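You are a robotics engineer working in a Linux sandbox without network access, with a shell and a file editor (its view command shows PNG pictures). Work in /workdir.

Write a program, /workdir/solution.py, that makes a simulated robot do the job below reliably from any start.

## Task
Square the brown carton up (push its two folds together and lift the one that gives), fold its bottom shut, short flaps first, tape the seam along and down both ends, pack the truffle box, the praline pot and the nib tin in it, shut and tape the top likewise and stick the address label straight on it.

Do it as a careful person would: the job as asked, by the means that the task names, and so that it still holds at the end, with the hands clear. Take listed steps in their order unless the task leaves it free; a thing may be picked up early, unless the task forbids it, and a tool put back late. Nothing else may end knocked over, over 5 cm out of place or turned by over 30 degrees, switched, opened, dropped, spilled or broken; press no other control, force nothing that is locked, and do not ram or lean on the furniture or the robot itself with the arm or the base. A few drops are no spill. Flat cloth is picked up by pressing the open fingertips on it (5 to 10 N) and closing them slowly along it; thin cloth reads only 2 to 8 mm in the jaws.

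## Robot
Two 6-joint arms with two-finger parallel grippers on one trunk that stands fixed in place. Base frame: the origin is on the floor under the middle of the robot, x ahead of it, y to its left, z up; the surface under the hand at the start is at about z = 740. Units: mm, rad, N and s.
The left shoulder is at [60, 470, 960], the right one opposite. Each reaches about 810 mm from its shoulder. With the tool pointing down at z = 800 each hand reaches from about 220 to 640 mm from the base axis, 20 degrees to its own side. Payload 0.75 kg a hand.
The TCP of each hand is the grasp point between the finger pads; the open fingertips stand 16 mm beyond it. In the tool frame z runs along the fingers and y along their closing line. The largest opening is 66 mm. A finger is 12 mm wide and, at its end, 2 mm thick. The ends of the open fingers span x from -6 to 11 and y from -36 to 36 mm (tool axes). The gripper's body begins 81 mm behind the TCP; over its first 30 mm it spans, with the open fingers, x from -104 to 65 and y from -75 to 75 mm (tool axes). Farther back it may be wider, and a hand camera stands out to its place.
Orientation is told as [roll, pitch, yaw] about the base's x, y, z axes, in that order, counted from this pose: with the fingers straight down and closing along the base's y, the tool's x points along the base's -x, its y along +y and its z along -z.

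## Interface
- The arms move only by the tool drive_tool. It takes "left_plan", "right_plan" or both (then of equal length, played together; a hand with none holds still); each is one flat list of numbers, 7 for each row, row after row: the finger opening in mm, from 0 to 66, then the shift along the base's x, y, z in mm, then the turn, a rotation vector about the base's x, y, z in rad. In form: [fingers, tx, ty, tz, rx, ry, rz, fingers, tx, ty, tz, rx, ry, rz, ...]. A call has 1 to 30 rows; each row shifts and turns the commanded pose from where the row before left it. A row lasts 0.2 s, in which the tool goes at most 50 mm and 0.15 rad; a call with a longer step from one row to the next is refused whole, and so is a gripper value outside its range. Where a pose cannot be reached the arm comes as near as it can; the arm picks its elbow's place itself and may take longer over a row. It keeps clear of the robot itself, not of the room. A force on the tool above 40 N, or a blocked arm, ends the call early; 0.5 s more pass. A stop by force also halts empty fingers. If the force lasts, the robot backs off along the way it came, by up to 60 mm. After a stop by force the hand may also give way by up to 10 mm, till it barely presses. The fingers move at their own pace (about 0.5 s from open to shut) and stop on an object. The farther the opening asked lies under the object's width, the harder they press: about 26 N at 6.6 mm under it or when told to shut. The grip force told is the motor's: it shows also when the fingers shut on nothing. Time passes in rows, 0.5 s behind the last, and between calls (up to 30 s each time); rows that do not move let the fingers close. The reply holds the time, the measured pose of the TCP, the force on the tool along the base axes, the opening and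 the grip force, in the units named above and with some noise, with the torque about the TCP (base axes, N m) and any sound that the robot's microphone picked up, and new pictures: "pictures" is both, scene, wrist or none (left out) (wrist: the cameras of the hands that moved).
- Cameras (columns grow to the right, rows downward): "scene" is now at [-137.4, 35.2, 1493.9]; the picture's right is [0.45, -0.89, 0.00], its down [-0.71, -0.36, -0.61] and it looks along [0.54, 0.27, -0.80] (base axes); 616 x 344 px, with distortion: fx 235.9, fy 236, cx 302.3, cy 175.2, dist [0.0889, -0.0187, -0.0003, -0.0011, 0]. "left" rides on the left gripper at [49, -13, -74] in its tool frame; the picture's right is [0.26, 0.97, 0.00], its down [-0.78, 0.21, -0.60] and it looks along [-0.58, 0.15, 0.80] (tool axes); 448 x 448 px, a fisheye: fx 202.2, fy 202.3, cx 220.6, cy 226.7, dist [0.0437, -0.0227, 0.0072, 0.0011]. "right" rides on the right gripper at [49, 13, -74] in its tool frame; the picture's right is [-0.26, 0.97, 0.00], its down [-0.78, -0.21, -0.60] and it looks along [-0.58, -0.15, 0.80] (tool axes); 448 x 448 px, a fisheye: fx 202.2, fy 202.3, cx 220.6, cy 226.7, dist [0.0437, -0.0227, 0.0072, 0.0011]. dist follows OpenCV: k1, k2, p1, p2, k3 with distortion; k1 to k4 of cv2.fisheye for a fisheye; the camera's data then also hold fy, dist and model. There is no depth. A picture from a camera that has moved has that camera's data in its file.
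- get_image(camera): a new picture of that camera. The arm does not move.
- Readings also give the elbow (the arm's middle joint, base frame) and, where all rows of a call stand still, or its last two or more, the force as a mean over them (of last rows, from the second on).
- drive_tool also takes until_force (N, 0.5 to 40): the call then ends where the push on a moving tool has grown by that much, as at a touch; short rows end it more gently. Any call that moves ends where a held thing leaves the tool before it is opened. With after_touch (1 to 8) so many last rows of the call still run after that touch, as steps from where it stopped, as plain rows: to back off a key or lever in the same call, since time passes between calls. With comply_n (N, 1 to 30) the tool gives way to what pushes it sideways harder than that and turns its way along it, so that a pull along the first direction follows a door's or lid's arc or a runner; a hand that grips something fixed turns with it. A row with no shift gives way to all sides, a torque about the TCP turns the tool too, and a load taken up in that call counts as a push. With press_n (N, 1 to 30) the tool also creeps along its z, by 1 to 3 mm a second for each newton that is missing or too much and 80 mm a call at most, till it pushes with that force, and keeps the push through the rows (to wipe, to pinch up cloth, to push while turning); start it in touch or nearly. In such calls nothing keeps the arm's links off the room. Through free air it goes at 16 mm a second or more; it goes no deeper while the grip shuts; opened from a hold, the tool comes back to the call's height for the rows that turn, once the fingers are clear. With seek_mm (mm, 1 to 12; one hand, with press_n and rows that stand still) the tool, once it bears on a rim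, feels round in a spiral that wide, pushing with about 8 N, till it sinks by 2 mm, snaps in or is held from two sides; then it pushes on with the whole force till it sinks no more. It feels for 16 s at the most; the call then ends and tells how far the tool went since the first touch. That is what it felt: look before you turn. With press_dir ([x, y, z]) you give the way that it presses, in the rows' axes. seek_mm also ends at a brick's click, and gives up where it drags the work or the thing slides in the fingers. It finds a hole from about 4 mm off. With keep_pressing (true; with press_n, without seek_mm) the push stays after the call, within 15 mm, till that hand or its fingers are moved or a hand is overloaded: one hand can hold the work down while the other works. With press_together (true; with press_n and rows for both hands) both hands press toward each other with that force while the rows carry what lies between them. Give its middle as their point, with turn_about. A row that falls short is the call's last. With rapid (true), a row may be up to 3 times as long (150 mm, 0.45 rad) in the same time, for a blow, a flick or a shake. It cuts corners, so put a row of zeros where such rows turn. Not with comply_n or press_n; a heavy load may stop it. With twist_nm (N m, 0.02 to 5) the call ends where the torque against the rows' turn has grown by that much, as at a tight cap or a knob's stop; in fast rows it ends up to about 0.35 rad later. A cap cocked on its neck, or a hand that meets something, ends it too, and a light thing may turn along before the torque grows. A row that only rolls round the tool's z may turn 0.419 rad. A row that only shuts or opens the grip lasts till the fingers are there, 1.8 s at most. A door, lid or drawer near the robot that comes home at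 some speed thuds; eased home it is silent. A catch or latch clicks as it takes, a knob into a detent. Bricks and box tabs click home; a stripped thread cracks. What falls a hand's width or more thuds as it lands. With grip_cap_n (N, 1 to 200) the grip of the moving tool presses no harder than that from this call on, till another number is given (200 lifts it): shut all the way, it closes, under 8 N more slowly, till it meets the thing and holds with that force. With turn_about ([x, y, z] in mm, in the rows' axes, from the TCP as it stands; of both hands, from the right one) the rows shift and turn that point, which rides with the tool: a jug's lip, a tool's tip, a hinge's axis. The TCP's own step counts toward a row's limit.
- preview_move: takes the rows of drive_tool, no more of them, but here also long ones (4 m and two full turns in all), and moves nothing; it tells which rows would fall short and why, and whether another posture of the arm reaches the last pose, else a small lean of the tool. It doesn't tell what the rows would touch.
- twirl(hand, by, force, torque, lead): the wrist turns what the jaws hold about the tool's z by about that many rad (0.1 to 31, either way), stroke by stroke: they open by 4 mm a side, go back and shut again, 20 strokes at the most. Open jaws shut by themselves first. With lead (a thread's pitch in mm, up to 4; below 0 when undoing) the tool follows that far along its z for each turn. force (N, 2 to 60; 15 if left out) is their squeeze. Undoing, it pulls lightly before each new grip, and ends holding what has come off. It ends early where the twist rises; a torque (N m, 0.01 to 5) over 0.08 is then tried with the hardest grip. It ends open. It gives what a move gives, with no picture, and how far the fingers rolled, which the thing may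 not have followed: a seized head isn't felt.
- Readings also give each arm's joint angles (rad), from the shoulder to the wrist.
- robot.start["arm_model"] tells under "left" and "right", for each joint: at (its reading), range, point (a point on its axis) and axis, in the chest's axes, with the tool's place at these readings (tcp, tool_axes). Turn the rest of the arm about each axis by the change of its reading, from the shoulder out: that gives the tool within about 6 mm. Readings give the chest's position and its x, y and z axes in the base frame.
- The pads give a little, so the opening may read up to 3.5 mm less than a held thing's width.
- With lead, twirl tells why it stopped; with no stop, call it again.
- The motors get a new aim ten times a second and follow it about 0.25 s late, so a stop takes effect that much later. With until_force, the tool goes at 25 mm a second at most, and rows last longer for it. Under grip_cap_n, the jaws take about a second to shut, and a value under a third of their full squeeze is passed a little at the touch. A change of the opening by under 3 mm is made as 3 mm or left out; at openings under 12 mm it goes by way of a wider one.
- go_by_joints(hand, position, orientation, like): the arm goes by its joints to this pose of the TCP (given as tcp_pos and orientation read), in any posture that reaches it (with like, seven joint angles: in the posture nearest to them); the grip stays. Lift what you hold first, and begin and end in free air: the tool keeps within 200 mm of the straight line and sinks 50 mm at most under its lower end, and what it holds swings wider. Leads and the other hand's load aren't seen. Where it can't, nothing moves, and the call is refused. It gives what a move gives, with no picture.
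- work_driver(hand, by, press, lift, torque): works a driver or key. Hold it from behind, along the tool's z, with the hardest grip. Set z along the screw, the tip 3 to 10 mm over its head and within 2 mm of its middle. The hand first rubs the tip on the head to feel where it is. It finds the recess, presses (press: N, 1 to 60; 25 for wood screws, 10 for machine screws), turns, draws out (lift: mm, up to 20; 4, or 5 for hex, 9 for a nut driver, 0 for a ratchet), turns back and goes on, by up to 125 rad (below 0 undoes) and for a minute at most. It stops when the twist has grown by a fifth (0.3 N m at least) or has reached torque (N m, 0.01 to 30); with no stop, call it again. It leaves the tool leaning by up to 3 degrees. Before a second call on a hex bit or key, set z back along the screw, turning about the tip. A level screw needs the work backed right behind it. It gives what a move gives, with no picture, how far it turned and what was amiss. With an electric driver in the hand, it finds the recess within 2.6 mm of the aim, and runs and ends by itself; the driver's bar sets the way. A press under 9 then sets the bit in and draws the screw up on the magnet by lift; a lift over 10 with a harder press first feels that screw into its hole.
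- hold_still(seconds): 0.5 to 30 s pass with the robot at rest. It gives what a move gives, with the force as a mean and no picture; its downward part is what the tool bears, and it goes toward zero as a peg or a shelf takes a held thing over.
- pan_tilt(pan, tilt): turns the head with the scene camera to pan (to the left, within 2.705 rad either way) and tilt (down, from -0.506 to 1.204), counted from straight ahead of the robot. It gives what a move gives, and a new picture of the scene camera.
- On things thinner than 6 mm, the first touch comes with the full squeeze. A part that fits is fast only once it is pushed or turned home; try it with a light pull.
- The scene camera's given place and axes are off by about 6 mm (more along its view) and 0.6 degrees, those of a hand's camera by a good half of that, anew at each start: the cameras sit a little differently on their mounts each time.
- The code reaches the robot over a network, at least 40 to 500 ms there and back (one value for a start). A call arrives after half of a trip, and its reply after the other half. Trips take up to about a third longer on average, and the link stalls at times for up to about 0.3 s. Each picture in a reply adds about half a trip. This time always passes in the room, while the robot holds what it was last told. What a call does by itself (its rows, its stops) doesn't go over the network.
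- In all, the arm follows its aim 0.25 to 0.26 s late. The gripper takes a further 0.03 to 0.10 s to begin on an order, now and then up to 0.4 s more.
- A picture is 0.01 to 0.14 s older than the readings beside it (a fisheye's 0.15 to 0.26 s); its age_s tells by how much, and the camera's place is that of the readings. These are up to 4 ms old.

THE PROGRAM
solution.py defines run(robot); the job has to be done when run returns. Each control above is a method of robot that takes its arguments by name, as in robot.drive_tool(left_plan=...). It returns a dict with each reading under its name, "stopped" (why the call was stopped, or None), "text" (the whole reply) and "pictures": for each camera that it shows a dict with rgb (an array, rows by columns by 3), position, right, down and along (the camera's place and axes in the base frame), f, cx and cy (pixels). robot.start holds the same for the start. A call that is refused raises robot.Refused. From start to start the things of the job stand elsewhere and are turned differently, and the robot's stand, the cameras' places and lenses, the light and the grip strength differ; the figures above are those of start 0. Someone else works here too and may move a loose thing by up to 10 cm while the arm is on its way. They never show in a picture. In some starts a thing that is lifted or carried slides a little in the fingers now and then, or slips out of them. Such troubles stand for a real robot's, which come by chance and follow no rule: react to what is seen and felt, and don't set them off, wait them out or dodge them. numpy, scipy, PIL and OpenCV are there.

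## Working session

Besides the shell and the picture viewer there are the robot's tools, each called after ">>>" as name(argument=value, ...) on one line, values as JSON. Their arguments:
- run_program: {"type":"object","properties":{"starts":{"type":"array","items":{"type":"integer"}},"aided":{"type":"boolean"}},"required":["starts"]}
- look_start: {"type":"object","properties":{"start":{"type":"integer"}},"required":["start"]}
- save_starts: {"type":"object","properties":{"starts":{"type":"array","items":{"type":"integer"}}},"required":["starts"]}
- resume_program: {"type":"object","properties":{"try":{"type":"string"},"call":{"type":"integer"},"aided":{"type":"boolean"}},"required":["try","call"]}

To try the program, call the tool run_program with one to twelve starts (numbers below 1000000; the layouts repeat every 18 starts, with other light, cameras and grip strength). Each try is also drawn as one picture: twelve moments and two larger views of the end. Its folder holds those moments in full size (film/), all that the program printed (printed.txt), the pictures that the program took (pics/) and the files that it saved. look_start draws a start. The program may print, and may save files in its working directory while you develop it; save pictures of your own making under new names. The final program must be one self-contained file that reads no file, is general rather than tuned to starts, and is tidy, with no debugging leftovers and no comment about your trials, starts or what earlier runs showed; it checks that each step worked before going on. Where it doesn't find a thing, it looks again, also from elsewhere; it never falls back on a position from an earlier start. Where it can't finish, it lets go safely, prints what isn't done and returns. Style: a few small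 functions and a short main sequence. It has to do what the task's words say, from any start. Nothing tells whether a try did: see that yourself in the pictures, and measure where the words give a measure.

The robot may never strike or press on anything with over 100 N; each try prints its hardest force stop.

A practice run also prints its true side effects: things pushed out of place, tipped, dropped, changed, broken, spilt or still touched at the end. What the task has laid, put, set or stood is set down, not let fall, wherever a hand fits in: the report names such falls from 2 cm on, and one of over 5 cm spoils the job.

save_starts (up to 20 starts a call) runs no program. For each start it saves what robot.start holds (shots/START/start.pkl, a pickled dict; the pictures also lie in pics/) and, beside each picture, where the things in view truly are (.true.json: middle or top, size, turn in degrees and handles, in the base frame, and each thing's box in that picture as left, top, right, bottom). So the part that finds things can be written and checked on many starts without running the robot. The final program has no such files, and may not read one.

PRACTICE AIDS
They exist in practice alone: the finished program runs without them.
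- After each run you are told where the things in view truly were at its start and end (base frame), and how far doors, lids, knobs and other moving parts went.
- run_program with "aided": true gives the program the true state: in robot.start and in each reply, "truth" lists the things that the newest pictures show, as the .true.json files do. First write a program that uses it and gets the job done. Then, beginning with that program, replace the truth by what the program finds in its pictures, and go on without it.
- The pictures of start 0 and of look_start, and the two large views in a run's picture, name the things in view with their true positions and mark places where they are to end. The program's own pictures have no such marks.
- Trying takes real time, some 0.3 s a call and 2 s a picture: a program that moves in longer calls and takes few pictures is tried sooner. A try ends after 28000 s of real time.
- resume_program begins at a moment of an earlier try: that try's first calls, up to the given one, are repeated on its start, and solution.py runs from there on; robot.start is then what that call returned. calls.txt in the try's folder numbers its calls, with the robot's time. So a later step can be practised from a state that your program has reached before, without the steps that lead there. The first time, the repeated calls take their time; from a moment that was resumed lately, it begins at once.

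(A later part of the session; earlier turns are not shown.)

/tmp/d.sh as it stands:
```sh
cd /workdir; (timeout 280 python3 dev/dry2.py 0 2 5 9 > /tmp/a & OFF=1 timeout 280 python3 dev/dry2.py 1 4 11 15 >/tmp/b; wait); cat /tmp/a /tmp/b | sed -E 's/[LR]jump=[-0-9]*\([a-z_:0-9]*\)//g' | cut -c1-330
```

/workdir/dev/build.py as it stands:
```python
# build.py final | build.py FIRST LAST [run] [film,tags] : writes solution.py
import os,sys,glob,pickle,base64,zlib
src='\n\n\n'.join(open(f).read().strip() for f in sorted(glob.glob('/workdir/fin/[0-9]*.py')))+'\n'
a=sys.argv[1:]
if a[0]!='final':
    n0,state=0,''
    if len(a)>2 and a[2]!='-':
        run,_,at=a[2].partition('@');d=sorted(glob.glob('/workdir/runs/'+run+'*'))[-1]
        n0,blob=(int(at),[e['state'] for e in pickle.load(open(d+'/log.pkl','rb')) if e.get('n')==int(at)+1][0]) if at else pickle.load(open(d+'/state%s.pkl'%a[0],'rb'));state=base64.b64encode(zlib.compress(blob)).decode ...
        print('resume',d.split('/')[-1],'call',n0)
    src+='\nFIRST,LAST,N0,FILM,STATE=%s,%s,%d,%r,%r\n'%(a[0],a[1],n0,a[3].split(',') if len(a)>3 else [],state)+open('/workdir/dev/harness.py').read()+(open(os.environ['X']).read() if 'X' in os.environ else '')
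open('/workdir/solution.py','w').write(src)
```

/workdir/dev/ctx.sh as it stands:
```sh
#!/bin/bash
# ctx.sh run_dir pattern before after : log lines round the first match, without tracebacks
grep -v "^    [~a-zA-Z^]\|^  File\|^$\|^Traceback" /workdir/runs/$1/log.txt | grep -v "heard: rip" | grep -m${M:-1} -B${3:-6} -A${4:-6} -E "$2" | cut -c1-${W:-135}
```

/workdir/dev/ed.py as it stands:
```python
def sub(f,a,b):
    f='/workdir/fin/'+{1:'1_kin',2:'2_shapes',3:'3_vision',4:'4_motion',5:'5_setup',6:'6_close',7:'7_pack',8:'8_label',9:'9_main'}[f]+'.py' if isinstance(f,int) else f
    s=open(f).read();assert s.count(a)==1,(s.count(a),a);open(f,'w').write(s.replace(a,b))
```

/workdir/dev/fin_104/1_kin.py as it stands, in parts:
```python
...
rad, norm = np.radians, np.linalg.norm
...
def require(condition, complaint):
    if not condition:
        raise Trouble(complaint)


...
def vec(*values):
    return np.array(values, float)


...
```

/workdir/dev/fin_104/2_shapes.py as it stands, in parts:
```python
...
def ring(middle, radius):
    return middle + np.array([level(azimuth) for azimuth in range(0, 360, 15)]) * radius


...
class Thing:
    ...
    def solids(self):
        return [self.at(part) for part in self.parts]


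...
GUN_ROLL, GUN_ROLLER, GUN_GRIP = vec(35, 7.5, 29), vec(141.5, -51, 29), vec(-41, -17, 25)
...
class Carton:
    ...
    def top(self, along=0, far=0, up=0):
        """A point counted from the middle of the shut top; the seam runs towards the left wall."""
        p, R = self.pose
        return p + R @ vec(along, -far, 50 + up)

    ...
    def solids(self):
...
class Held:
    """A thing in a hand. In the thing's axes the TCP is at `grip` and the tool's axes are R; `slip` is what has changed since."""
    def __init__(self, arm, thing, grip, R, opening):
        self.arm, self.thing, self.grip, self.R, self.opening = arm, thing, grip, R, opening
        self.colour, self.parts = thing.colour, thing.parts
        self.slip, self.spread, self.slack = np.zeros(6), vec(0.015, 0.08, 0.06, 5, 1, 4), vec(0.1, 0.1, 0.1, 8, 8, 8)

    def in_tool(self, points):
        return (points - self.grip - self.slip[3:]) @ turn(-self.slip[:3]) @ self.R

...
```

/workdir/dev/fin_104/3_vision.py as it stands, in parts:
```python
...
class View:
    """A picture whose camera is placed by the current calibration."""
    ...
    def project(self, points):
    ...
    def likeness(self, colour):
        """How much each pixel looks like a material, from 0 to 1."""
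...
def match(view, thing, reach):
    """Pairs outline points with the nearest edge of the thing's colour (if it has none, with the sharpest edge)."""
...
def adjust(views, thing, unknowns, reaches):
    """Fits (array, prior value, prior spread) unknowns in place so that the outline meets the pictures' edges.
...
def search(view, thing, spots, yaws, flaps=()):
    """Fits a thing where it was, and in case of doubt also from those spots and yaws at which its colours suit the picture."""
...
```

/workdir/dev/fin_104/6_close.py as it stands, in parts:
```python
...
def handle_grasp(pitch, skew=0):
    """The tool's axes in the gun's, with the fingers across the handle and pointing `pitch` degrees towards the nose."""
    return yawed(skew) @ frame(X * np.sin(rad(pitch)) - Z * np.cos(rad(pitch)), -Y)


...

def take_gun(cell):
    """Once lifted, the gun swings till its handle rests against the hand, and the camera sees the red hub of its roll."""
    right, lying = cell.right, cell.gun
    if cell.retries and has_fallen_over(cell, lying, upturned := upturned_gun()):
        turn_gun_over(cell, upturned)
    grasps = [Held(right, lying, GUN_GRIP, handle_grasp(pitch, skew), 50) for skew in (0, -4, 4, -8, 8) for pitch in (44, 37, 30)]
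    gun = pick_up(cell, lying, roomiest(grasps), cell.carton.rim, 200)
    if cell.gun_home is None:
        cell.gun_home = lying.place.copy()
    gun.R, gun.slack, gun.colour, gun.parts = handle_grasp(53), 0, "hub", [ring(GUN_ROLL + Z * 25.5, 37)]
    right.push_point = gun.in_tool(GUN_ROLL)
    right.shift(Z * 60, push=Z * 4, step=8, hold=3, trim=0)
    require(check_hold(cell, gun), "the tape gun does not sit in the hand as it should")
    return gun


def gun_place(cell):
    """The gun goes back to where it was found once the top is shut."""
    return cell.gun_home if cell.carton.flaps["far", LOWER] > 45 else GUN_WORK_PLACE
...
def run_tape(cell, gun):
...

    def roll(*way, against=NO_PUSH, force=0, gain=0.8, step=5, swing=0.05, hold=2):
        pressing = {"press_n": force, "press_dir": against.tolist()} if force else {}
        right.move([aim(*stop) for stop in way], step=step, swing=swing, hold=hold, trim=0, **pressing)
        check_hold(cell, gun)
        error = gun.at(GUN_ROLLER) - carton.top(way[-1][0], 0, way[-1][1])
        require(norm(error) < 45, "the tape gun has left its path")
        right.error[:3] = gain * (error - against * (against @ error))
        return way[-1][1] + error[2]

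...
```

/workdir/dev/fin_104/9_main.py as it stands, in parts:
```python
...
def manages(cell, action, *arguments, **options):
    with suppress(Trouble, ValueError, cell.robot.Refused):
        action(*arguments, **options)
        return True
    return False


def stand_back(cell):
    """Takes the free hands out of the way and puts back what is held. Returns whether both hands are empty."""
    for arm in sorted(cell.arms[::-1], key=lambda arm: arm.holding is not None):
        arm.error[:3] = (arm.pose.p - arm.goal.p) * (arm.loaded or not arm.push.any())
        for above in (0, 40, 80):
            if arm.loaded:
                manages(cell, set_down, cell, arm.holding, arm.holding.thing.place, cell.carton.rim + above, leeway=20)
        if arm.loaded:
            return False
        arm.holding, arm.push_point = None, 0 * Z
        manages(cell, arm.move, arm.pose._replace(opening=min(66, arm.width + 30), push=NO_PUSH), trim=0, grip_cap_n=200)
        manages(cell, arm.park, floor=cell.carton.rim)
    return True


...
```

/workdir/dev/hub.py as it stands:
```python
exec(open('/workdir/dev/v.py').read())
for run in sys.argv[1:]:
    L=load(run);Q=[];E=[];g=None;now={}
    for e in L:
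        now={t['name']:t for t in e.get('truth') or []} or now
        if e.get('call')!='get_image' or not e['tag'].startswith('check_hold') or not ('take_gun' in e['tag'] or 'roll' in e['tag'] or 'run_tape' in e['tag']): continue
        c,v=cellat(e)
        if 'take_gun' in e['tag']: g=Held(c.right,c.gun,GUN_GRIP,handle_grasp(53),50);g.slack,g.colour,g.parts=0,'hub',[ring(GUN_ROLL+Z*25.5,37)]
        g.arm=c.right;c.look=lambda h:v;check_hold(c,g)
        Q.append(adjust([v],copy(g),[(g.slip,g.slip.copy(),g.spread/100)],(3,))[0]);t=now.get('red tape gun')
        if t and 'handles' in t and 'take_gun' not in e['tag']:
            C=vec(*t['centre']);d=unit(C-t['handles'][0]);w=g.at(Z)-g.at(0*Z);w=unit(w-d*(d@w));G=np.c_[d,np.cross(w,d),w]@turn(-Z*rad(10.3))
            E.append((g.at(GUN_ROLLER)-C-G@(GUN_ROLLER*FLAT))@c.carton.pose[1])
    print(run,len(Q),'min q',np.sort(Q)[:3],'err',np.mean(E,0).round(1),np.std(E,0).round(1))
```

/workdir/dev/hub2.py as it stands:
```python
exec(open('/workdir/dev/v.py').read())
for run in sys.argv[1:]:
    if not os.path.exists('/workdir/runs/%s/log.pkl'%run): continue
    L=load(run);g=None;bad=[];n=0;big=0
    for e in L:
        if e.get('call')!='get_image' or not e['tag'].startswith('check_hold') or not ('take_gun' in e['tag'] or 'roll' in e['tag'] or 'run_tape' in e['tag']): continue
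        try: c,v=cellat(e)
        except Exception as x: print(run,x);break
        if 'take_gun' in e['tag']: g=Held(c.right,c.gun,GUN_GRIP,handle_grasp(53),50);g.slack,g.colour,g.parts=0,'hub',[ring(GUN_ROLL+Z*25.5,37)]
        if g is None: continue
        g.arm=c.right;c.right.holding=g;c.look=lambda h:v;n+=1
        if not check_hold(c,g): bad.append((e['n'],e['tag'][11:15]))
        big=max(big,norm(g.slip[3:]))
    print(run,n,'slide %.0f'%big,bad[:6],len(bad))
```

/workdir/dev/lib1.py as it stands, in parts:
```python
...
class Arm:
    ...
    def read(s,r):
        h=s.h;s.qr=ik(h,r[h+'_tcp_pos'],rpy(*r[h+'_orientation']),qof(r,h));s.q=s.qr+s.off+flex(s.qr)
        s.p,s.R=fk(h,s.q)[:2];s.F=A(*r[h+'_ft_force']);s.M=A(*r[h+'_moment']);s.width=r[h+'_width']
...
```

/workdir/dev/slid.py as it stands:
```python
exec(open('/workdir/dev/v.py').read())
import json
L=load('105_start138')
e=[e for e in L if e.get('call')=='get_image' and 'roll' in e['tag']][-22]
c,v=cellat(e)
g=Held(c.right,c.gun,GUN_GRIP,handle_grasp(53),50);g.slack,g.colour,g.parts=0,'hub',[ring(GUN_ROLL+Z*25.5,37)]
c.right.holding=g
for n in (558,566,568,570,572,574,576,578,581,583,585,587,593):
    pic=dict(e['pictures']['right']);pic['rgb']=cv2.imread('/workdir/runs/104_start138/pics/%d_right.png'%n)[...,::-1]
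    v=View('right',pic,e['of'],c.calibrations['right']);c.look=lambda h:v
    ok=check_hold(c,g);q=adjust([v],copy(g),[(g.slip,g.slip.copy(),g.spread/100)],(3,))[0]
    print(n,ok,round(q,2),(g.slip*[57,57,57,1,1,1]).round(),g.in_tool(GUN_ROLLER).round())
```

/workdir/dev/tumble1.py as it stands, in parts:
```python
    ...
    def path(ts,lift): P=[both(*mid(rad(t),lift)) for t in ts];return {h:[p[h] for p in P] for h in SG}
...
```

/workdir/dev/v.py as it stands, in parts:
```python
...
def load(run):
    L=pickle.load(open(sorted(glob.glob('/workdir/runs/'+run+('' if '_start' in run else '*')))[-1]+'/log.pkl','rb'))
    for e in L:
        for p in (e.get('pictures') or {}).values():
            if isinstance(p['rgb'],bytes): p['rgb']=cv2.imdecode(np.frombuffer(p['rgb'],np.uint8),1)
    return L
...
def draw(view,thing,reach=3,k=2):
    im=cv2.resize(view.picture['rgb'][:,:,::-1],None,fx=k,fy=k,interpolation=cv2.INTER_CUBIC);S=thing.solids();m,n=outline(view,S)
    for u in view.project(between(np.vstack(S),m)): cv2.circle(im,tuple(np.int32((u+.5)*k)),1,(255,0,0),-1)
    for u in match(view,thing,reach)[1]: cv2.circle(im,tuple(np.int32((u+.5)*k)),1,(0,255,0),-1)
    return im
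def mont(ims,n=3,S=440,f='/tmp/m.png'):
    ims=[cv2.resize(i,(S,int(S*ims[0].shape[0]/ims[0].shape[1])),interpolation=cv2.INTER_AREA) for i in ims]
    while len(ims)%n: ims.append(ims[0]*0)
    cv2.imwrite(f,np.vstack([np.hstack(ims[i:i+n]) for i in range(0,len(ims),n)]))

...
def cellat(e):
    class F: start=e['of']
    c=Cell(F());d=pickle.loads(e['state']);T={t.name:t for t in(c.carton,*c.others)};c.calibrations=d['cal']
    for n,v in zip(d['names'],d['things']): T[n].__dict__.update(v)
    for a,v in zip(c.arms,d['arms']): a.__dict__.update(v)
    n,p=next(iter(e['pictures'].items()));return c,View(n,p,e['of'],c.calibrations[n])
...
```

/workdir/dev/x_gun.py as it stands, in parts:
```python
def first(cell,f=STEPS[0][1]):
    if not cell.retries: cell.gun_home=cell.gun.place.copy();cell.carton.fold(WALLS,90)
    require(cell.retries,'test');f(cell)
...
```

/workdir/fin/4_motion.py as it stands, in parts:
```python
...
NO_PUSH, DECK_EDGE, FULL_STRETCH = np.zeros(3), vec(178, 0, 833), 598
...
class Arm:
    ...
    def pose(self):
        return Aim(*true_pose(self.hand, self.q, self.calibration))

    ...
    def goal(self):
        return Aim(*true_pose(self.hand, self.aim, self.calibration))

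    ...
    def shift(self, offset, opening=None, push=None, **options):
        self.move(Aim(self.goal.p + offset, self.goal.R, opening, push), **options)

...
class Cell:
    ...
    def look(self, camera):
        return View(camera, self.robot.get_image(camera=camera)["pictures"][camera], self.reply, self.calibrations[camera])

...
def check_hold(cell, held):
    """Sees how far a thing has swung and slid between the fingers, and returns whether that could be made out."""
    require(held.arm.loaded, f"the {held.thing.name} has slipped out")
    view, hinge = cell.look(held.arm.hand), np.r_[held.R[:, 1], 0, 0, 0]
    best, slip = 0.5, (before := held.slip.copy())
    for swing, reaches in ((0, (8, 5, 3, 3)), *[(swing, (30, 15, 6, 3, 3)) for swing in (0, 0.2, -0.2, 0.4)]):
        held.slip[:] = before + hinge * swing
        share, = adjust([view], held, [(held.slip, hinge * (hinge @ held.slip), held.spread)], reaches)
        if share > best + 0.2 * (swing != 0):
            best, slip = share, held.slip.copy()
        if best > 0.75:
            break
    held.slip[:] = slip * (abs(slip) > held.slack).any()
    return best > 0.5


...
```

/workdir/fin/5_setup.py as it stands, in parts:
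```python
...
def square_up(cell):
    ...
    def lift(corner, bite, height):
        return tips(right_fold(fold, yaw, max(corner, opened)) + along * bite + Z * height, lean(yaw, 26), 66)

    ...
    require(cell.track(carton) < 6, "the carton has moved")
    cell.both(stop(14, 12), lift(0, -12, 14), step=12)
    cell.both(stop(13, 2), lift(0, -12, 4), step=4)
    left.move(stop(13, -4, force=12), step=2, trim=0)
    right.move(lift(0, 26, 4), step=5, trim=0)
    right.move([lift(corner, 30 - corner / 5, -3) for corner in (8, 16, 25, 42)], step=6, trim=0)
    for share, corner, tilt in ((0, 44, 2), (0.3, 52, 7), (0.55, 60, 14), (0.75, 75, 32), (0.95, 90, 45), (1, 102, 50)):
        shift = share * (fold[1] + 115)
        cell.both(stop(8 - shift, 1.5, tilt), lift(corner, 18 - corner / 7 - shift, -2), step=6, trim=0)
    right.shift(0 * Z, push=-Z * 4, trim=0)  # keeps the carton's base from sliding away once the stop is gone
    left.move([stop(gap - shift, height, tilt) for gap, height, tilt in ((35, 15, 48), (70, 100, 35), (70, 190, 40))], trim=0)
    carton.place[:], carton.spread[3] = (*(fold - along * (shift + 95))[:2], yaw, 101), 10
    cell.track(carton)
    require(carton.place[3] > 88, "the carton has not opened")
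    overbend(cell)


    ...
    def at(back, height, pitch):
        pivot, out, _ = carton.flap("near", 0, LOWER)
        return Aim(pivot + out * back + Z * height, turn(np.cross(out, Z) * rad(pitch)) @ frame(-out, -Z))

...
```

```bash
cd /workdir && cat > /tmp/t.py <<'E'
exec(open('/workdir/dev/v.py').read())
L=load('105_start135');ims=[]
for n in (237,239,241,243,247,255):
    e=[e for e in L if e.get('n')==n][0];c,v=cellat(e)
    g=Held(c.right,c.gun,GUN_GRIP,handle_grasp(53),50);g.slack,g.colour,g.parts=0,'hub',[ring(GUN_ROLL+Z*25.5,37)]
    for sp in (vec(.015,.08,.1,10,1,10),vec(.05,.08,.1,10,3,10)):
        g.slip[:]=0,-.1,-.1,-14,0,-6
        for k in range(3): q,=adjust([v],g,[(g.slip,g.slip*[0,1,1,1,0,1],sp)],(30,15,6,3,3))
        print(n,round(q,2),(g.slip*[57,57,57,1,1,1]).round(),((g.at(GUN_ROLLER)-c.carton.top())@c.carton.pose[1]).round())
    if n in(237,243,255): ims.append(draw(v,g)[:400,100:600]);ims.append(cv2.cvtColor(cv2.resize(np.uint8(v.likeness('hub')*255),None,fx=2,fy=2),8)[:400,100:600])
mont(ims[::2]+ims[1::2],3,400,'/tmp/a.png')
E
python3 /tmp/t.py
```

```text
237 1.0 [  0.  -6.   1. -11.   0.  -5.] [130.  -1.  -4.]
237 1.0 [  0.  -6.   1. -11.   0.  -5.] [130.  -1.  -4.]
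239 1.0 [  1.  -6.  -5. -12.   0.  -5.] [122.   2. -19.]
239 1.0 [  2.  -6.  -5. -12.   0.  -5.] [121.   2. -19.]
241 0.69 [  1.  -8.  -8. -14.   0.  -4.] [123.   4. -22.]
241 1.0 [  5.  -8.  -6. -12.   0.  -5.] [122.   1. -19.]
243 0.48 [  0.  -8.  -8. -17.   0.  -4.] [121.  -0. -27.]
243 1.0 [  6.  -8.  -7. -13.   0.  -5.] [121.  -3. -22.]
247 0.44 [  0.  -9.  -9. -19.   0.  -3.] [120.  -0. -36.]
247 1.0 [  8.  -9.  -7. -13.   0.  -5.] [121.  -5. -30.]
255 0.43 [  0. -13.  -9. -26.   0.  -2.] [120.  11. -54.]
255 1.02 [ 11. -11.  -8. -13.   1.  -5.] [128.  -3. -46.]
```

View /tmp/a.png

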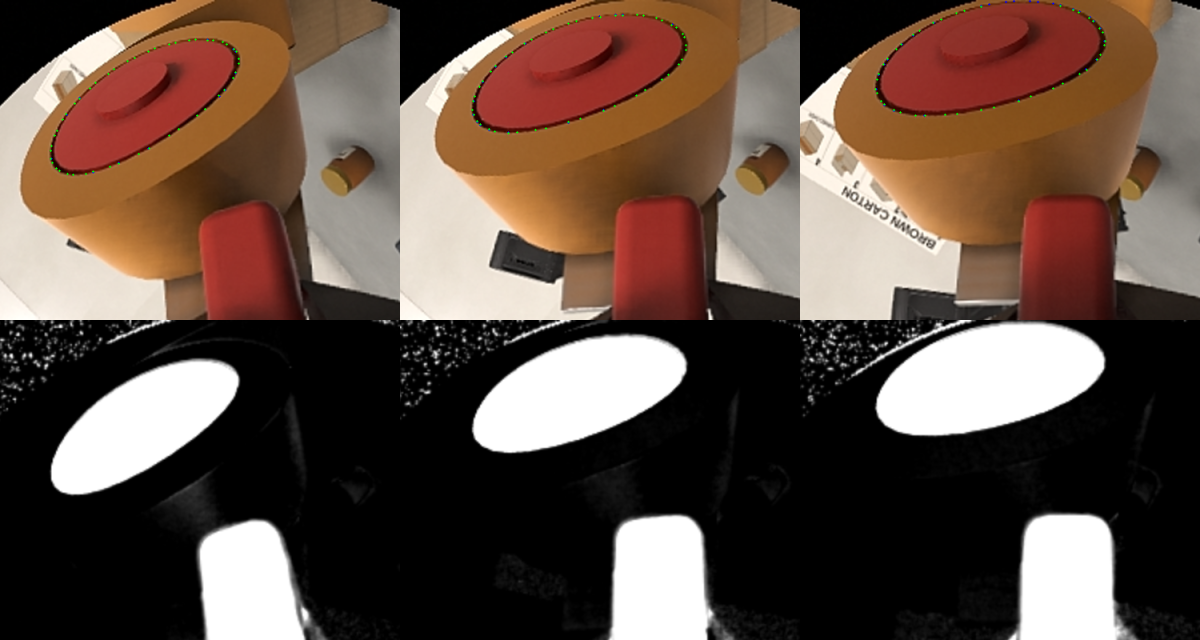

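```bash
cd /workdir && cat > dev/lastleg.py <<'E'
import re,sys
for run in sys.argv[1:]:
    rows=[];seg=[]
    for l in open(run+'/log.txt'):
        m=re.search(r'held \[(\d+)\] slip (\S+) roller (\S+)',l)
        if m and seg and 'r' not in seg[-1]: seg[-1].update(s=eval(m[2]),r=eval(m[3]))
        m=re.match(r'(\d+) roll<.* e(\S+) F(\S+) w(\S+)',l)
        if m: seg.append({'n':m[1],'w':m[4],'F':eval(m[3]),'snap':snap});snap=False
        if 'snap' in l and '>>' in l: snap=True
        if l.startswith('== step'): snap=False
        if 'travel<run_tape' in l and len(seg)>10:
            last=[s for s in seg if 'r' in s and s['r'][0]>112 and s['r'][2]<8]
            print(run[5:],' '.join('%s%d/%d'%('*'*s['snap'],s['r'][2],s['s'][2]) for s in last[:12]),'Fy',last[2]['F'][1] if len(last)>2 else '');seg=[]
E
python3 dev/lastleg.py runs/100_start* runs/105_start*
```

```text
100_start120 1/1 -12/0 -15/0 -26/-1 -29/-1 -33/-2 -35/-2 -36/-2 -41/-3 *-34/-3 -36/-3 -40/-3 Fy 10
100_start120 3/1 -12/-1 -18/-1 -24/-1 -29/-2 -30/-2 -33/-2 -37/-3 -40/-3 *-37/-4 -38/-4 -40/-4 Fy 10
100_start121 3/2 -9/1 -15/0 -24/0 -31/-1 -33/-1 -34/-1 -36/-1 -41/-1 *-34/-2 -37/-2 -40/-2 Fy 9
100_start121 1/2 -9/1 -13/0 -22/0 -29/-1 -33/-1 -37/-2 -38/-2 -40/-2 *-39/-4 -38/-4 -37/-4 Fy 7
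100_start122 1/1 -16/-3 -18/-4 -26/-4 -32/-4 -32/-4 -34/-4 -37/-5 -39/-5 *-34/-6 -34/-6 -37/-6 Fy 17
100_start124 2/2 -13/0 -16/-1 -27/-1 -32/-2 -34/-3 -36/-3 -37/-3 -40/-3 *-29/-3 -34/-3 -38/-3 Fy 14
100_start124 2/2 -13/0 -19/-1 -29/-2 -30/-2 -31/-3 -32/-2 -35/-2 -40/-3 *-32/-2 -37/-3 -38/-3 Fy 10
100_start125 3/1 -10/0 -15/0 -25/-1 -30/-1 -33/-2 -34/-1 -37/-2 -39/-2 *-36/-3 -37/-3 -39/-4 Fy 10
100_start125 2/1 -11/0 -13/-1 -22/-1 -32/-2 -33/-2 -37/-3 -38/-3 -43/-4 *-35/-5 -34/-5 -37/-5 Fy 5
100_start126 0/2 -10/1 -15/0 -24/-1 -32/-1 -34/-2 -35/-2 -36/-2 -40/-2 *-35/-3 -36/-4 -40/-4 Fy 6
100_start126 0/2 -10/1 -15/0 -23/0 -31/-2 -34/-2 -36/-2 -39/-3 *-34/-3 -35/-3 -40/-4 -37/-4 Fy 8
100_start127 -1/2 -10/0 -17/-1 -24/-1 -33/-2 -34/-2 -35/-3 -35/-3 -40/-3 *-32/-4 -35/-4 -39/-4 Fy 14
100_start127 1/2 -11/-1 -14/-1 -24/-1 -32/-2 -36/-3 -38/-3 -38/-3 -39/-3 *-28/-3 -35/-4 -39/-4 Fy 8
100_start128 1/1 -10/0 -15/-1 -26/-1 -30/-2 -32/-2 -34/-2 -38/-2 -40/-3 *-34/-3 -35/-3 -40/-3 Fy 10
100_start128 1/1 -9/0 -16/-1 -22/-1 -28/-2 -33/-3 -36/-3 -38/-3 -42/-4 *-39/-5 -37/-5 -36/-5 Fy 3
100_start129 2/2 -8/2 -15/1 -22/1 -30/0 -36/-2 -37/-2 -40/-3 *-34/-3 -33/-3 -38/-4 -39/-4 Fy 6
100_start129 2/2 -11/1 -15/0 -22/0 -32/-1 -33/-1 -34/-1 -37/-2 -39/-2 *-37/-3 -36/-3 -39/-3 Fy 9
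100_start130 -1/2 -7/0 -16/-1 -24/-2 -37/-4 -37/-4 -35/-4 -36/-4 -38/-4 *-27/-4 -34/-5 -38/-5 Fy 16
100_start130 2/2 -12/0 -18/-1 -27/-2 -33/-3 -33/-3 -33/-3 -37/-3 -39/-3 *-30/-3 -35/-3 -40/-3 Fy 10
100_start131 1/2 -8/1 -15/0 -23/0 -31/-1 -35/-2 -37/-2 -40/-3 *-34/-4 -35/-5 -38/-5 -37/-5 Fy 7
100_start131 3/2 -10/0 -18/0 -22/0 -28/-1 -32/-1 -34/-1 -38/-2 *-36/-2 -38/-3 -39/-3 -39/-3 Fy 10
105_start132 3/1 -9/0 -12/0 -24/-1 -31/-1 -34/-2 -35/-2 -38/-2 -40/-2 *-35/-3 -35/-3 -40/-3 Fy 5
105_start132 3/1 -9/0 -14/-1 -22/-1 -30/-2 -32/-2 -37/-3 -42/-4 *-35/-4 -36/-5 -38/-5 -38/-5 Fy 8
105_start135 -4/1 -19/-5 -18/-7 -11/-5 -18/-6 *-18/-6 -29/-6 -29/-5 -31/-6 -19/-5 Fy 18
105_start135 2/1 -18/-3 -23/-4 -25/-4 -26/-4 -30/-4 -33/-4 -39/-5 *-35/-6 -36/-5 -38/-5 -38/-5 Fy 14
105_start138 3/2 -13/-1 -16/-1 -29/-3 -33/-4 -33/-4 -34/-4 -37/-4 -39/-4 *-28/-4 -36/-4 -40/-4 Fy 13
105_start138 3/2 -13/0 -15/0 -24/-1 -34/-3 -36/-3 -36/-3 -36/-3 -38/-4 *-29/-4 -36/-4 -40/-4 Fy 6
105_start139 1/2 -12/-1 -17/-2 -27/-3 -36/-4 -34/-4 -34/-4 -36/-4 -39/-4 *-28/-4 -34/-5 -37/-5 Fy 16
105_start139 1/2 -12/0 -21/-2 -30/-3 -29/-3 -29/-3 -33/-3 -36/-3 -40/-3 *-32/-3 -33/-4 -38/-3 Fy 11
```

```bash
cd /workdir && cat > dev/slid3.py <<'E'
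exec(open('/workdir/dev/v.py').read())
L=load('105_start138')
e=[e for e in L if e.get('call')=='get_image' and 'roll' in e['tag']][-22];del L
c,v=cellat(e);cal=np.zeros(17);c.right.calibration=cal
sp=vec(.05,.08,.1,10,2,10)
for run in sys.argv[1:]:
    fs=sorted(glob.glob('/workdir/runs/%s/pics/*_right.png'%run));ns=[int(os.path.basename(f)[:3]) for f in fs]
    g=Held(c.right,c.gun,GUN_GRIP,handle_grasp(53),50);g.slack,g.colour,g.parts=0,'hub',[ring(GUN_ROLL+Z*25.5,37)];hinge=np.r_[g.R[:,1],0,0,0];segs=[[]];last=0
    for n,f in zip(ns,fs):
        if n<150: continue
        pic=dict(e['pictures']['right']);pic['rgb']=cv2.imread(f)[...,::-1];v=View('right',pic,e['of'],cal)
        before=g.slip.copy();best=(0,before*0)
        for sw,sl in ((0,0),(.2,0),(0,20),(0,45)):
            g.slip[:]=before+hinge*sw-np.r_[0,0,0,g.R[:,2]*sl]
            q,=adjust([v],g,[(g.slip,g.slip*[0,1,0,1,0,1],sp)],(30,15,6,3,3))
            if q>best[0] and np.ptp(v.project(g.solids()[0]),axis=0).max()>60: best=(q,g.slip.copy())
            if best[0]>.9: break
        g.slip[:]=best[1]*(best[0]>.9)
        if best[0]>.9 and g.slip[5]<60:
            if n-last>12: segs.append([])
            segs[-1].append((n,g.slip.copy()));last=n
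    for s in segs:
        if len(s)>12:
            S=np.array([x for _,x in s]);ref=np.median(S[:1],0);d=norm(S[:,3:]-np.median(S[2:5,3:],0),axis=1)
            print(run[4:],s[0][0],len(s),'slide',' '.join('%d,%d'%tuple(x[[3,5]]) for x in S[[0,1,2,3,4,6,10,len(S)-8]]),'| twist %.0f roll %.0f'%(57*S[3:,2].min(),57*S[3:,0].max()),flush=True)
E
ls runs | grep -E '^104_' | xargs -P 2 -n 6 python3 dev/slid3.py 2>&1 | sort
```

```text
start132 234 32 slide 3,4 3,4 3,4 3,4 3,4 2,4 3,4 2,4 | twist -0 roll 1
start132 576 33 slide 0,4 0,4 0,4 0,4 0,4 0,4 0,4 0,4 | twist -0 roll 0
start133 217 33 slide 0,5 0,4 0,4 0,5 0,5 0,4 0,4 0,5 | twist -5 roll 3
start133 567 31 slide 1,4 1,4 1,4 1,4 1,4 1,4 1,3 0,4 | twist -6 roll 1
start134 217 33 slide 3,-4 3,-4 3,-4 3,-4 3,-4 3,-4 3,-4 1,-3 | twist -5 roll 3
start134 564 33 slide 3,-2 3,-2 3,-2 3,-2 3,-2 3,-2 3,-2 2,-2 | twist -4 roll 1
start135 222 33 slide -9,-3 -10,-2 -10,-2 -10,-2 -10,-3 -10,-3 -11,-3 -13,-3 | twist -7 roll 11
start135 573 33 slide 0,2 0,2 0,2 0,2 0,2 0,2 -1,1 -3,2 | twist -4 roll 3
start136 209 33 slide 0,2 0,2 0,2 0,2 0,2 0,2 0,1 -1,2 | twist -4 roll 2
start136 560 33 slide -1,1 -1,1 -1,1 -1,1 -1,1 -1,1 -1,0 -2,1 | twist -4 roll 1
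start137 217 33 slide 1,0 2,2 2,2 2,2 2,2 2,2 2,2 0,2 | twist -3 roll 1
start137 563 33 slide 0,0 1,0 1,0 0,0 1,0 0,0 0,0 0,0 | twist -4 roll 1
start138 204 34 slide -5,40 0,2 0,1 0,1 0,1 0,1 0,0 -1,1 | twist -2 roll 1
start138 617 33 slide -4,-3 -4,-3 -4,-3 -4,-3 -4,-3 -4,-3 -4,-3 -12,-2 | twist -2 roll 0
start139 218 33 slide 0,2 0,2 0,2 0,2 0,2 0,2 0,2 -1,2 | twist -5 roll 3
start139 564 33 slide 0,4 1,4 1,4 1,4 1,4 1,4 1,4 0,4 | twist -4 roll 0
start140 241 32 slide 0,-4 -4,-5 -4,-5 -4,-5 -4,-5 -5,-5 -5,-5 -7,-5 | twist -3 roll 3
start140 585 33 slide 0,-5 0,-5 0,-5 0,-5 0,-5 0,-5 0,-5 -1,-5 | twist -2 roll 1
start141 209 32 slide 3,3 1,3 1,3 1,3 1,3 1,3 -3,2 -4,3 | twist -6 roll 3
start141 553 33 slide 4,1 4,1 4,1 4,1 4,1 4,1 4,1 2,1 | twist -6 roll 1
start142 210 31 slide 0,-1 0,-2 -1,-1 -1,-1 0,-2 -1,-2 -1,-2 0,-1 | twist -3 roll 2
start142 554 31 slide 2,0 2,0 2,0 2,0 2,0 2,0 3,0 2,0 | twist -3 roll 1
start143 208 33 slide 0,2 0,2 0,2 0,2 0,2 0,2 0,2 0,2 | twist -1 roll 2
start143 557 31 slide 3,3 3,3 3,3 3,3 3,3 3,3 3,2 2,3 | twist -2 roll 2
```

```bash
cd /workdir && W=150 dev/ctx.sh 105_start139 "force on the tool" 12 3; echo; for r in runs/100_start12* runs/100_start13* runs/105_start*; do echo $r $(grep -E "^[0-9]+ square_up" $r/log.txt | sed -n 5,9p | grep -o "e\[[^]]*\]" | tr '\n' ' '); done | cut -c6-
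```

```text
87 travel<square_up L[421,49,851] e[-1,0,1] F[-3,4,1] w66.1 
88 travel<square_up R[374,-350,839] e[1,2,1] F[-1,0,2] w66.1 
  89 fit s carton [397,-150,83,2] q 99 err [ 2.3 -0.7 -0.4  0. ] z746
90 square_up<go L[421,49,771] e[-1,0,-1] F[1,-1,2] w66.1 R[372,-353,771] e[0,-1,-1] F[1,0,2] w66.1 
91 square_up<go L[421,48,760] e[-1,0,-2] F[-2,2,2] w66.1 R[371,-353,762] e[-1,-1,-1] F[-2,-1,3] w66.1 
92 square_up<go L[421,48,756] e[-1,1,0] F[-6,7,17] w65.4 
93 square_up<go R[380,-330,760] e[3,-16,-2] F[-8,-13,6] w66.1 
94 square_up<go R[393,-317,855] e[12,-37,0] F[-6,-24,1] w66.1 
95 square_up<go L[432,61,756] e[11,19,-6] F[-7,15,2] w66.1 R[388,-303,864] e[7,-16,3] F[3,-8,-1] w65.7 
96 square_up<go L[443,30,756] e[27,31,-5] F[-8,20,3] w66.1 R[387,-329,881] e[10,-12,6] F[6,-7,0] w66.1 
97 square_up<go L[447,3,757] e[35,39,-5] F[-9,26,9] w66.1 R[384,-352,893] e[10,-14,7] F[5,-9,1] w66.1 
98 square_up<go L[460,-11,758] e[52,49,-1] F[4,20,10] w66.1 R[390,-363,911] e[15,-29,10] F[-2,-19,5] w66.1 
   >> stopped in row 3 (left hand): the force on the tool passed its limit at 44 N (the readings are from after the stop); the commanded pose is now t
99 square_up<go L[463,-14,759] e[58,73,2] F[-5,4,2] w66.1 R[391,-366,913] e[16,-39,6] F[0,-2,0] w66.1 
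<run_path>.Trouble: stopped in row 3 (left hand): the force on the tool passed its limit at 44 N (the readings are from after the stop); the commanded
100 manages<stand_back R[394,-366,919] e[2,0,6] F[-1,0,-5] w66.1 

100_start120 e[11,-11,5] e[2,6,-3] e[8,-3,5] e[8,9,-2] e[7,-4,5] e[7,5,-2] e[5,-3,4] e[10,6,-1] e[6,-4,4]
100_start121 e[10,-10,7] e[2,6,-5] e[8,-3,6] e[8,9,-4] e[8,-2,7] e[7,6,-4] e[7,-2,7] e[9,5,-1] e[6,-2,5]
100_start122 e[10,-12,5] e[-1,4,-5] e[9,-4,4] e[8,9,-4] e[6,-4,5] e[9,8,-3] e[7,-4,4] e[11,8,0] e[6,-4,5]
100_start123 e[4,-9,3] e[0,7,-2] e[3,-3,3] e[4,10,-3] e[4,-4,2] e[8,8,-4] e[3,-3,3] e[9,8,-1] e[3,-4,4]
100_start124 e[9,-11,4] e[4,7,-3] e[7,-2,5] e[8,8,-3] e[7,-3,6] e[8,8,-3] e[6,-3,5] e[8,5,-2] e[5,-4,6]
100_start125 e[9,-12,4] e[4,7,-4] e[8,-4,4] e[8,9,-3] e[6,-4,5] e[8,9,-3] e[7,-3,4] e[11,6,-1] e[5,-3,5]
100_start126 e[9,-10,5] e[2,6,-4] e[6,-3,4] e[5,8,-4] e[5,-3,4] e[6,5,-3] e[5,-2,5] e[7,5,-3] e[4,-2,5]
100_start127 e[8,-10,4] e[4,8,-3] e[7,-3,4] e[8,9,-5] e[6,-4,5] e[9,7,-2] e[3,-3,4] e[11,10,-2] e[5,-4,5]
100_start128 e[17,-34,3] e[1,5,-4] e[6,-6,1] e[7,7,-3] e[6,-4,2] e[7,5,-2] e[5,-3,3] e[10,5,0] e[5,-4,2]
100_start129 e[9,-12,3] e[5,6,-2] e[7,-4,3] e[8,9,-2] e[6,-5,3] e[8,8,-3] e[5,-4,4] e[9,6,-1] e[5,-4,4]
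100_start130 e[12,-14,6] e[4,7,-4] e[7,-6,4] e[9,11,-4] e[7,-3,5] e[9,10,-3] e[6,-3,4] e[13,8,0] e[6,-4,5]
100_start131 e[8,-12,4] e[2,5,-4] e[6,-5,3] e[8,9,-2] e[4,-4,3] e[8,8,-3] e[4,-3,3] e[9,7,0] e[4,-4,3]
105_start132 e[12,-16,5] e[3,8,-4] e[8,-5,3] e[8,9,-3] e[6,-2,3] e[9,10,-2] e[5,-1,4] e[11,8,1] e[4,-3,3]
105_start135 e[10,-12,5] e[3,6,-5] e[8,-5,4] e[8,7,-2] e[6,-3,4] e[7,5,-2] e[4,-4,4] e[7,5,-1] e[6,-3,5]
105_start138 e[10,-12,4] e[4,5,-3] e[7,-6,4] e[7,10,-4] e[7,-5,4] e[7,7,-4] e[4,-6,3] e[11,7,-1] e[6,-6,5]
105_start139 e[12,-37,0] e[11,19,-6] e[7,-16,3] e[27,31,-5] e[10,-12,6] e[35,39,-5] e[10,-14,7] e[52,49,-1] e[15,-29,10]
```

```bash
cd /workdir && for r in runs/090_start* runs/091_start* runs/100_start1* runs/105_start*; do grep -E "^[0-9]+ square_up.* L\[.* R\[" $r/log.txt | sed -n 3,8p | python3 -c "
import sys,re
print(max([round(sum(x*x for x in eval(re.search(r' e(\S+)',l)[1]))**.5) for l in sys.stdin] or [0]),end=' ')"; done; echo; cat dev/ed.py; grep -n "def check_hold" -A16 fin/4_motion.py | head -3
```

```text
16 14 16 12 14 15 17 12 14 13 12 13 12 15 14 12 13 14 10 15 11 12 15 14 19 13 13 93 
def sub(f,a,b):
    f='/workdir/fin/'+{1:'1_kin',2:'2_shapes',3:'3_vision',4:'4_motion',5:'5_setup',6:'6_close',7:'7_pack',8:'8_label',9:'9_main'}[f]+'.py' if isinstance(f,int) else f
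    s=open(f).read();assert s.count(a)==1,(s.count(a),a);open(f,'w').write(s.replace(a,b))
236:def check_hold(cell, held):
237-    """Sees how far a thing has swung and slid between the fingers, and returns whether that could be made out."""
238-    require(held.arm.loaded, f"the {held.thing.name} has slipped out")
```

```bash
cd /workdir && cat > /tmp/e.py <<'E'
exec(open('dev/ed.py').read())
sub(4,'''    view, hinge = cell.look(held.arm.hand), np.r_[held.R[:, 1], 0, 0, 0]
    best, slip = 0.5, (before := held.slip.copy())
    for swing, reaches in ((0, (8, 5, 3, 3)), *[(swing, (30, 15, 6, 3, 3)) for swing in (0, 0.2, -0.2, 0.4)]):
        held.slip[:] = before + hinge * swing
        share, = adjust([view], held, [(held.slip, hinge * (hinge @ held.slip), held.spread)], reaches)
        if share > best + 0.2 * (swing != 0):
''','''    view, hinge, fingers = cell.look(held.arm.hand), np.r_[held.R[:, 1], 0, 0, 0], np.r_[0, 0, 0, held.R[:, 2]]
    changes = [hinge * swing for swing in (0, 0.2, -0.2, 0.4)] + [-fingers * slide for slide in (20, 45)]
    best, slip = 0.5, (before := held.slip.copy())
    for change, reaches in ((changes[0], (8, 5, 3, 3)), *[(change, (30, 15, 6, 3, 3)) for change in changes]):
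        held.slip[:] = before + change
        share, = adjust([view], held, [(held.slip, hinge * (hinge @ held.slip), held.spread)], reaches)
        if share > best + 0.2 * change.any():
''')
sub(6,'''    gun.R, gun.slack, gun.colour, gun.parts = handle_grasp(53), 0, "hub", [ring(GUN_ROLL + Z * 25.5, 37)]
    right.push_point = gun.in_tool(GUN_ROLL)
    right.shift(Z * 60, push=Z * 4, step=8, hold=3, trim=0)
    require(check_hold(cell, gun), "the tape gun does not sit in the hand as it should")
    return gun
''','''    gun.R, gun.colour, gun.parts = handle_grasp(53), "hub", [ring(GUN_ROLL + Z * 25.5, 37)]
    gun.slack, gun.spread = 0, vec(0.04, 0.08, 0.1, 12, 1.5, 10)
    right.push_point = gun.in_tool(GUN_ROLL)
    right.shift(Z * 60, push=Z * 4, step=8, hold=3, trim=0)
    check_gun(cell, gun)
    return gun
''')
sub(6,'''def take_gun(cell):
''','''def check_gun(cell, gun, leeway=30):
    """A gun that has slid forwards by more than `leeway` twists in the fingers too easily."""
    require(check_hold(cell, gun), "the tape gun does not sit in the hand as it should")
    require(-gun.slip[3] < leeway, "the tape gun has slid in the fingers")


def take_gun(cell):
''')
sub(6,'''    def roll(*way, against=NO_PUSH, force=0, gain=0.8, step=5, swing=0.05, hold=2):
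''','''    def roll(*way, against=NO_PUSH, force=0, gain=0.8, step=5, swing=0.05, hold=2):
''')
sub(6,'''        check_hold(cell, gun)
        error =''','''        check_gun(cell, gun)
        error =''')
sub(6,'''    require(check_hold(cell, gun), "the tape gun does not sit in the hand as it should")
    steady.slip = gun.slip.copy()
    roll((-164, 10, 50))
    roll((-149, -37, 52), step=15)
    roll((-132, -43, 52))
''','''    check_gun(cell, gun)
    steady.slip = gun.slip.copy()
    roll((-164, 10, 50))
    roll((-149, -37, 52), step=15)
    check_gun(cell, gun, 9 + 6 * cell.retries)
    roll((-132, -43, 52))
''')
sub(5,'''lift(corner, 18 - corner / 7 - shift, -2), step=6, trim=0)
''','''lift(corner, 18 - corner / 7 - shift, -2), step=6, trim=0)
        require(norm(left.pose.p - left.goal.p) < 30, "the carton's folds do not give")
''')
sub(9,'''    """Takes the free hands out of the way and puts back what is held. Returns whether both hands are empty."""
    for arm in sorted(cell.arms[::-1], key=lambda arm: arm.holding is not None):
        arm.error[:3] = (arm.pose.p - arm.goal.p) * (arm.loaded or not arm.push.any())
        for above in (0, 40, 80):
            if arm.loaded:
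                manages(cell, set_down, cell, arm.holding, arm.holding.thing.place, cell.carton.rim + above, leeway=20)
        if arm.loaded:
            return False
        arm.holding, arm.push_point = None, 0 * Z
        manages(cell, arm.move, arm.pose._replace(opening=min(66, arm.width + 30), push=NO_PUSH), trim=0, grip_cap_n=200)
        manages(cell, arm.park, floor=cell.carton.rim)
    return True
''','''    """Puts back what is held and takes the hands away, the upper one first. Returns whether both are empty."""
    for arm in cell.arms[::-1]:
        arm.error[:3] = (arm.pose.p - arm.goal.p) * (arm.loaded or not arm.push.any())
        for above in (12, 45, 80):
            if arm.loaded:
                manages(cell, set_down, cell, arm.holding, arm.holding.thing.place, cell.carton.rim + above, leeway=20)
        if not arm.loaded:
            arm.holding, arm.push_point = None, 0 * Z
            manages(cell, arm.move, arm.pose._replace(opening=min(66, arm.width + 30), push=NO_PUSH), trim=0, grip_cap_n=200)
            manages(cell, arm.park, floor=cell.carton.rim)
    return not any(arm.loaded for arm in cell.arms)
''')
E
python3 /tmp/e.py
sed -i "s/g.slack,g.colour,g.parts=0,'hub'/g.spread=vec(0.04,0.08,0.1,12,1.5,10);g.slack,g.colour,g.parts=0,'hub'/" dev/slid.py dev/hub2.py dev/hub.py
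python3 dev/slid.py | cut -c1-80
sed -i 's/big=max(big,norm(g.slip\[3:\]))/big=max(big,-g.slip[3]);X0+=[round(g.slip[3])] if e["tag"].endswith("run_tape") else []/; s/bad=\[\];n=0/bad=[];X0=[];n=0/; s/bad\[:6\],len(bad))/bad[:6],len(bad),X0)/' dev/hub2.py
ls runs | grep -E '^(090|091|100|105)_' | xargs -P 2 -n 4 python3 dev/hub2.py 2>&1 | sort | cut -c5-90 | tr '\n' ';'
```

```text
558 True 1.0 [-0. -2.  2.  2. -0. -0.] [118.  29. 138.]
566 True 1.0 [-1. -0.  1.  1. -0. -1.] [113.  31. 142.]
568 True 1.0 [-1. -0.  1.  1. -0. -0.] [114.  30. 142.]
570 True 1.0 [ -1. -10.   3. -41.  -0.  21.] [153.  21. 165.]
572 True 1.0 [ -1.  -9.   3. -41.  -0.  21.] [152.  21. 167.]
574 True 1.0 [ -1.  -8.   5. -40.  -0.  20.] [147.  15. 170.]
576 True 1.0 [  1.  -2.   6. -40.  -0.  20.] [130.   8. 184.]
578 True 1.0 [  2.  -1.   7. -39.  -0.  18.] [127.   6. 185.]
581 True 1.0 [  2.  -2.   5. -40.  -0.  19.] [130.  16. 183.]
583 True 1.0 [  1.  -3.   4. -40.  -0.  19.] [132.  18. 181.]
585 True 1.0 [  3.  -3.   6. -39.  -0.  18.] [132.   8. 181.]
587 False 0.21 [  3.  -3.   6. -39.  -0.  18.] [132.   8. 181.]
593 False 0.0 [  3.  -3.   6. -39.  -0.  18.] [132.   8. 181.]
start44 56 slide 0 [] 0 [3, 3];start46 59 slide 1 [] 0 [0, 1];start47 58 slide 1 [] 0 [3, 2];start48 57 slide 2 [] 0 [2, -1];start53 56 slide 3 [] 0 [1, 0];start57 56 slide 1 [] 0 [-1, 1];start58 57 slide 0 [] 0 [4, 5];start60 57 slide 8 [] 0 [5, 1];start56 62 slide 3 [] 0 [2, -1];start59 31 slide 7 [] 0 [1];start63 64 slide 3 [] 0 [0, -1];start69 64 slide 0 [] 0 [4, 2];start120 64 slide 4 [] 0 [3, 4];start121 64 slide 1 [] 0 [1, 2];start122 32 slide 1 [] 0 [3];start123 17 slide 2 [] 0 [1];start124 64 slide 2 [] 0 [1, 3];start125 64 slide 0 [] 0 [3, 3];start126 63 slide 0 [] 0 [6, 5];start127 64 slide 0 [] 0 [0, 1];start128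 64 slide 1 [] 0 [-1, 1];start129 63 slide 0 [] 0 [5, 5];start130 65 slide 3 [] 0 [2, 4];start131 62 slide 0 [] 0 [2, 3];start132 63 slide 0 [] 0 [4, 5];start135 63 slide 14 [] 0 [-9, 2];start138 64 slide 0 [] 0 [5, 2];start139 64 slide 4 [] 0 [-2, 0];
```

```bash
cd /workdir && cat > /tmp/e.py <<'E'
exec(open('dev/ed.py').read())
sub(6,'''def check_gun(cell, gun, leeway=30):
    """A gun that has slid forwards by more than `leeway` twists in the fingers too easily."""
    require(check_hold(cell, gun), "the tape gun does not sit in the hand as it should")
    require(-gun.slip[3] < leeway, "the tape gun has slid in the fingers")
''','''def check_gun(cell, gun):
    require(check_hold(cell, gun), "the tape gun does not sit in the hand as it should")
''')
sub(6,'''    check_gun(cell, gun, 9 + 6 * cell.retries)
''','''    require(-gun.slip[3] < 7 + 6 * cell.retries, "the tape gun has slid too far forwards in the fingers")
''')
sub('dev/hub.py','g.arm=c.right;','g.arm=c.right;c.right.holding=g;')
sub('dev/hub.py',"np.std(E,0).round(1))","np.std(E,0).round(1),'max',abs(np.array(E)).max(0).round())")
E
python3 /tmp/e.py; echo 100_start120 100_start126 100_start130 105_start135 105_start139 100_start124 | xargs -P 2 -n 3 python3 dev/hub.py
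grep -h -A1 "held" runs/100_start*/log.txt runs/090_start*/log.txt runs/105_start*/log.txt | grep held | grep -v roller | awk '{print $2}' | tr -d '[]' | sort -n | awk '{b=int($1/10)*10; n[b]++} END{for(k in n) printf "%s:%s ",k,n[k]}'; echo; grep -h "held" runs/100_start*/log.txt runs/090_start*/log.txt runs/105_start*/log.txt | grep -v roller | awk '{q=$2; gsub(/[][]/,"",q); if(q+0<76) print}' | head -12
```

```text
105_start135 63 min q [1. 1. 1.] err [-6.5  1.5  1.5] [1.8 0.9 1.9] max [10.  4.  5.]
105_start139 64 min q [1. 1. 1.] err [-7.  -1.5  1.9] [3.4 0.9 3. ] max [12.  4.  6.]
100_start124 64 min q [1. 1. 1.] err [-1.3  6.1  1.4] [2.3 1.  2.7] max [5. 8. 5.]
100_start120 64 min q [1. 1. 1.] err [-2.8 -1.2  0.4] [1.2 0.9 1.6] max [6. 3. 4.]
100_start126 63 min q [1. 1. 1.] err [-9.4  0.9  1. ] [1.8 1.4 2.3] max [13.  4.  5.]
100_start130 65 min q [1. 1. 1.] err [-2.5 -3.2  1.3] [2. 1. 2.] max [6. 5. 5.]
0:59 10:14 20:7 30:15 40:11 50:8 60:20 70:28 80:37 90:61 100:136 110:13 120:5 130:1 150:2 
      held [47] slip [0,0,0,-1,0,-2] vs truth [1,0,0] tilt 0
      held [47] slip [0,0,0,-1,0,-2] vs truth [1,0,0] tilt 0
      held [50] slip [0,9,0,2,-1,-3] vs truth [-5,1,1] tilt 0
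      held [25] slip [0,-11,0,-2,0,0] vs truth [6,0,-2] tilt 0
      held [15] slip [0,23,0,1,0,-2] vs truth [-9,0,2] tilt 0
      held [73] slip [0,-1,0,-1,-1,-2] vs truth [1,1,-1] tilt 0
      held [73] slip [0,-1,0,-1,-1,-2] vs truth [1,1,-1] tilt 0
      held [40] slip [0,9,0,-1,0,-3] vs truth [-2,1,1] tilt 0
      held [42] slip [0,-10,0,1,0,0] vs truth [3,0,-2] tilt 0
      held [14] slip [0,22,0,-1,0,-4] vs truth [-7,0,3] tilt 0
   >> stopped in row 4 (right hand): the held thing left the tool; the commanded pose is now the measured one
      held [63] slip [0,-5,1,0,-1,-1] vs truth [0,4,3] tilt 19
```

```bash
cd /workdir && cat > /tmp/e.py <<'E'
exec(open('dev/ed.py').read())
sub(4,"[-fingers * slide for slide in (20, 45)]","[-fingers * slide for slide in held.slides]")
sub(2,"self.colour, self.parts = thing.colour, thing.parts\n","self.colour, self.parts, self.slides = thing.colour, thing.parts, ()\n")
sub(6,"gun.slack, gun.spread = 0, vec(0.04, 0.08, 0.1, 12, 1.5, 10)","gun.slack, gun.spread, gun.slides = 0, vec(0.04, 0.08, 0.1, 12, 1.5, 10), (20, 45)")
E
python3 /tmp/e.py; sed -i "s/g.spread=vec/g.slides=(20,45);g.spread=vec/" dev/slid.py dev/hub2.py dev/hub.py
cat dev/x_jam.py; sh /tmp/d.sh; python3 dev/smoke.py 2>&1 | tail -3
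```

```text
crease1=crease
def crease0(cell, wall):
    """Squeezes a short flap against its wall from above, so that it stays level when it is let go."""
    right, carton = cell.right, cell.carton

    def astride(opening, height, gap):
        pivot, _, out = carton.flap(wall, 0)
        return tips(pivot - out * (opening / 2 - 2 - gap) + Z * height, frame(-Z, out * -HANDS[wall]), opening)

    come_to(cell, lambda: {right: astride(58, 65, 10)})
    right.move(astride(58, 0, 10), step=6, hold=1)
    right.move(astride(58, -28, 10), step=5)
    right.move(astride(50, -28, 2), step=5)
    right.move(astride(29, -24, 0), step=4, hold=6, trim=0)
    require(right.width < 40, f"the {wall} short flap does not give way")
    cell.wait(4)
    right.move(astride(54, -28, 6), step=5, trim=0)
    right.move(astride(54, 70, 6), step=12, hold=0, trim=0)
    carton.fold([wall], 88)


def crease(cell,wall): (crease1 if cell.retries else crease0)(cell,wall)
0   Rq5=7(set_down:267)  Lq5=7(fold_short_flaps:28)  skew (5, 90) 
2   Rq5=7(set_down:267)  Lq5=7(fold_short_flaps:28)  skew (5, 90) 
5   Rq5=7(set_down:267)  Lq5=7(fold_short_flaps:28)  skew (-25, 90) 
9   Rq5=7(set_down:267)  Lq5=7(fold_short_flaps:28)  skew (30, 90) 
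1   Rq5=6(set_down:267)  Lq5=4(fold_short_flaps:28)  skew (10, 90) 
4   Rq5=-2(set_down:267)  Lq5=4(fold_short_flaps:28)  skew (-45, -90) Lcarton=4(take_label:36) 
11   Rq5=8(set_down:267)  Lq5=7(fold_short_flaps:28)  skew (10, 90) 
15   Llabel=6(pick_up:229) Rq5=4(set_down:267)  Lq5=7(fold_short_flaps:28)  skew (10, 90) 
498 travel<park L[295,187,1092] e[-25,-443,32] F[1,0,0] w66.0 
== end call 498 cpu 49
```

```bash
cd /workdir && python3 dev/build.py 5 6 105_start135
```

```text
resume 105_start135 call 181
```

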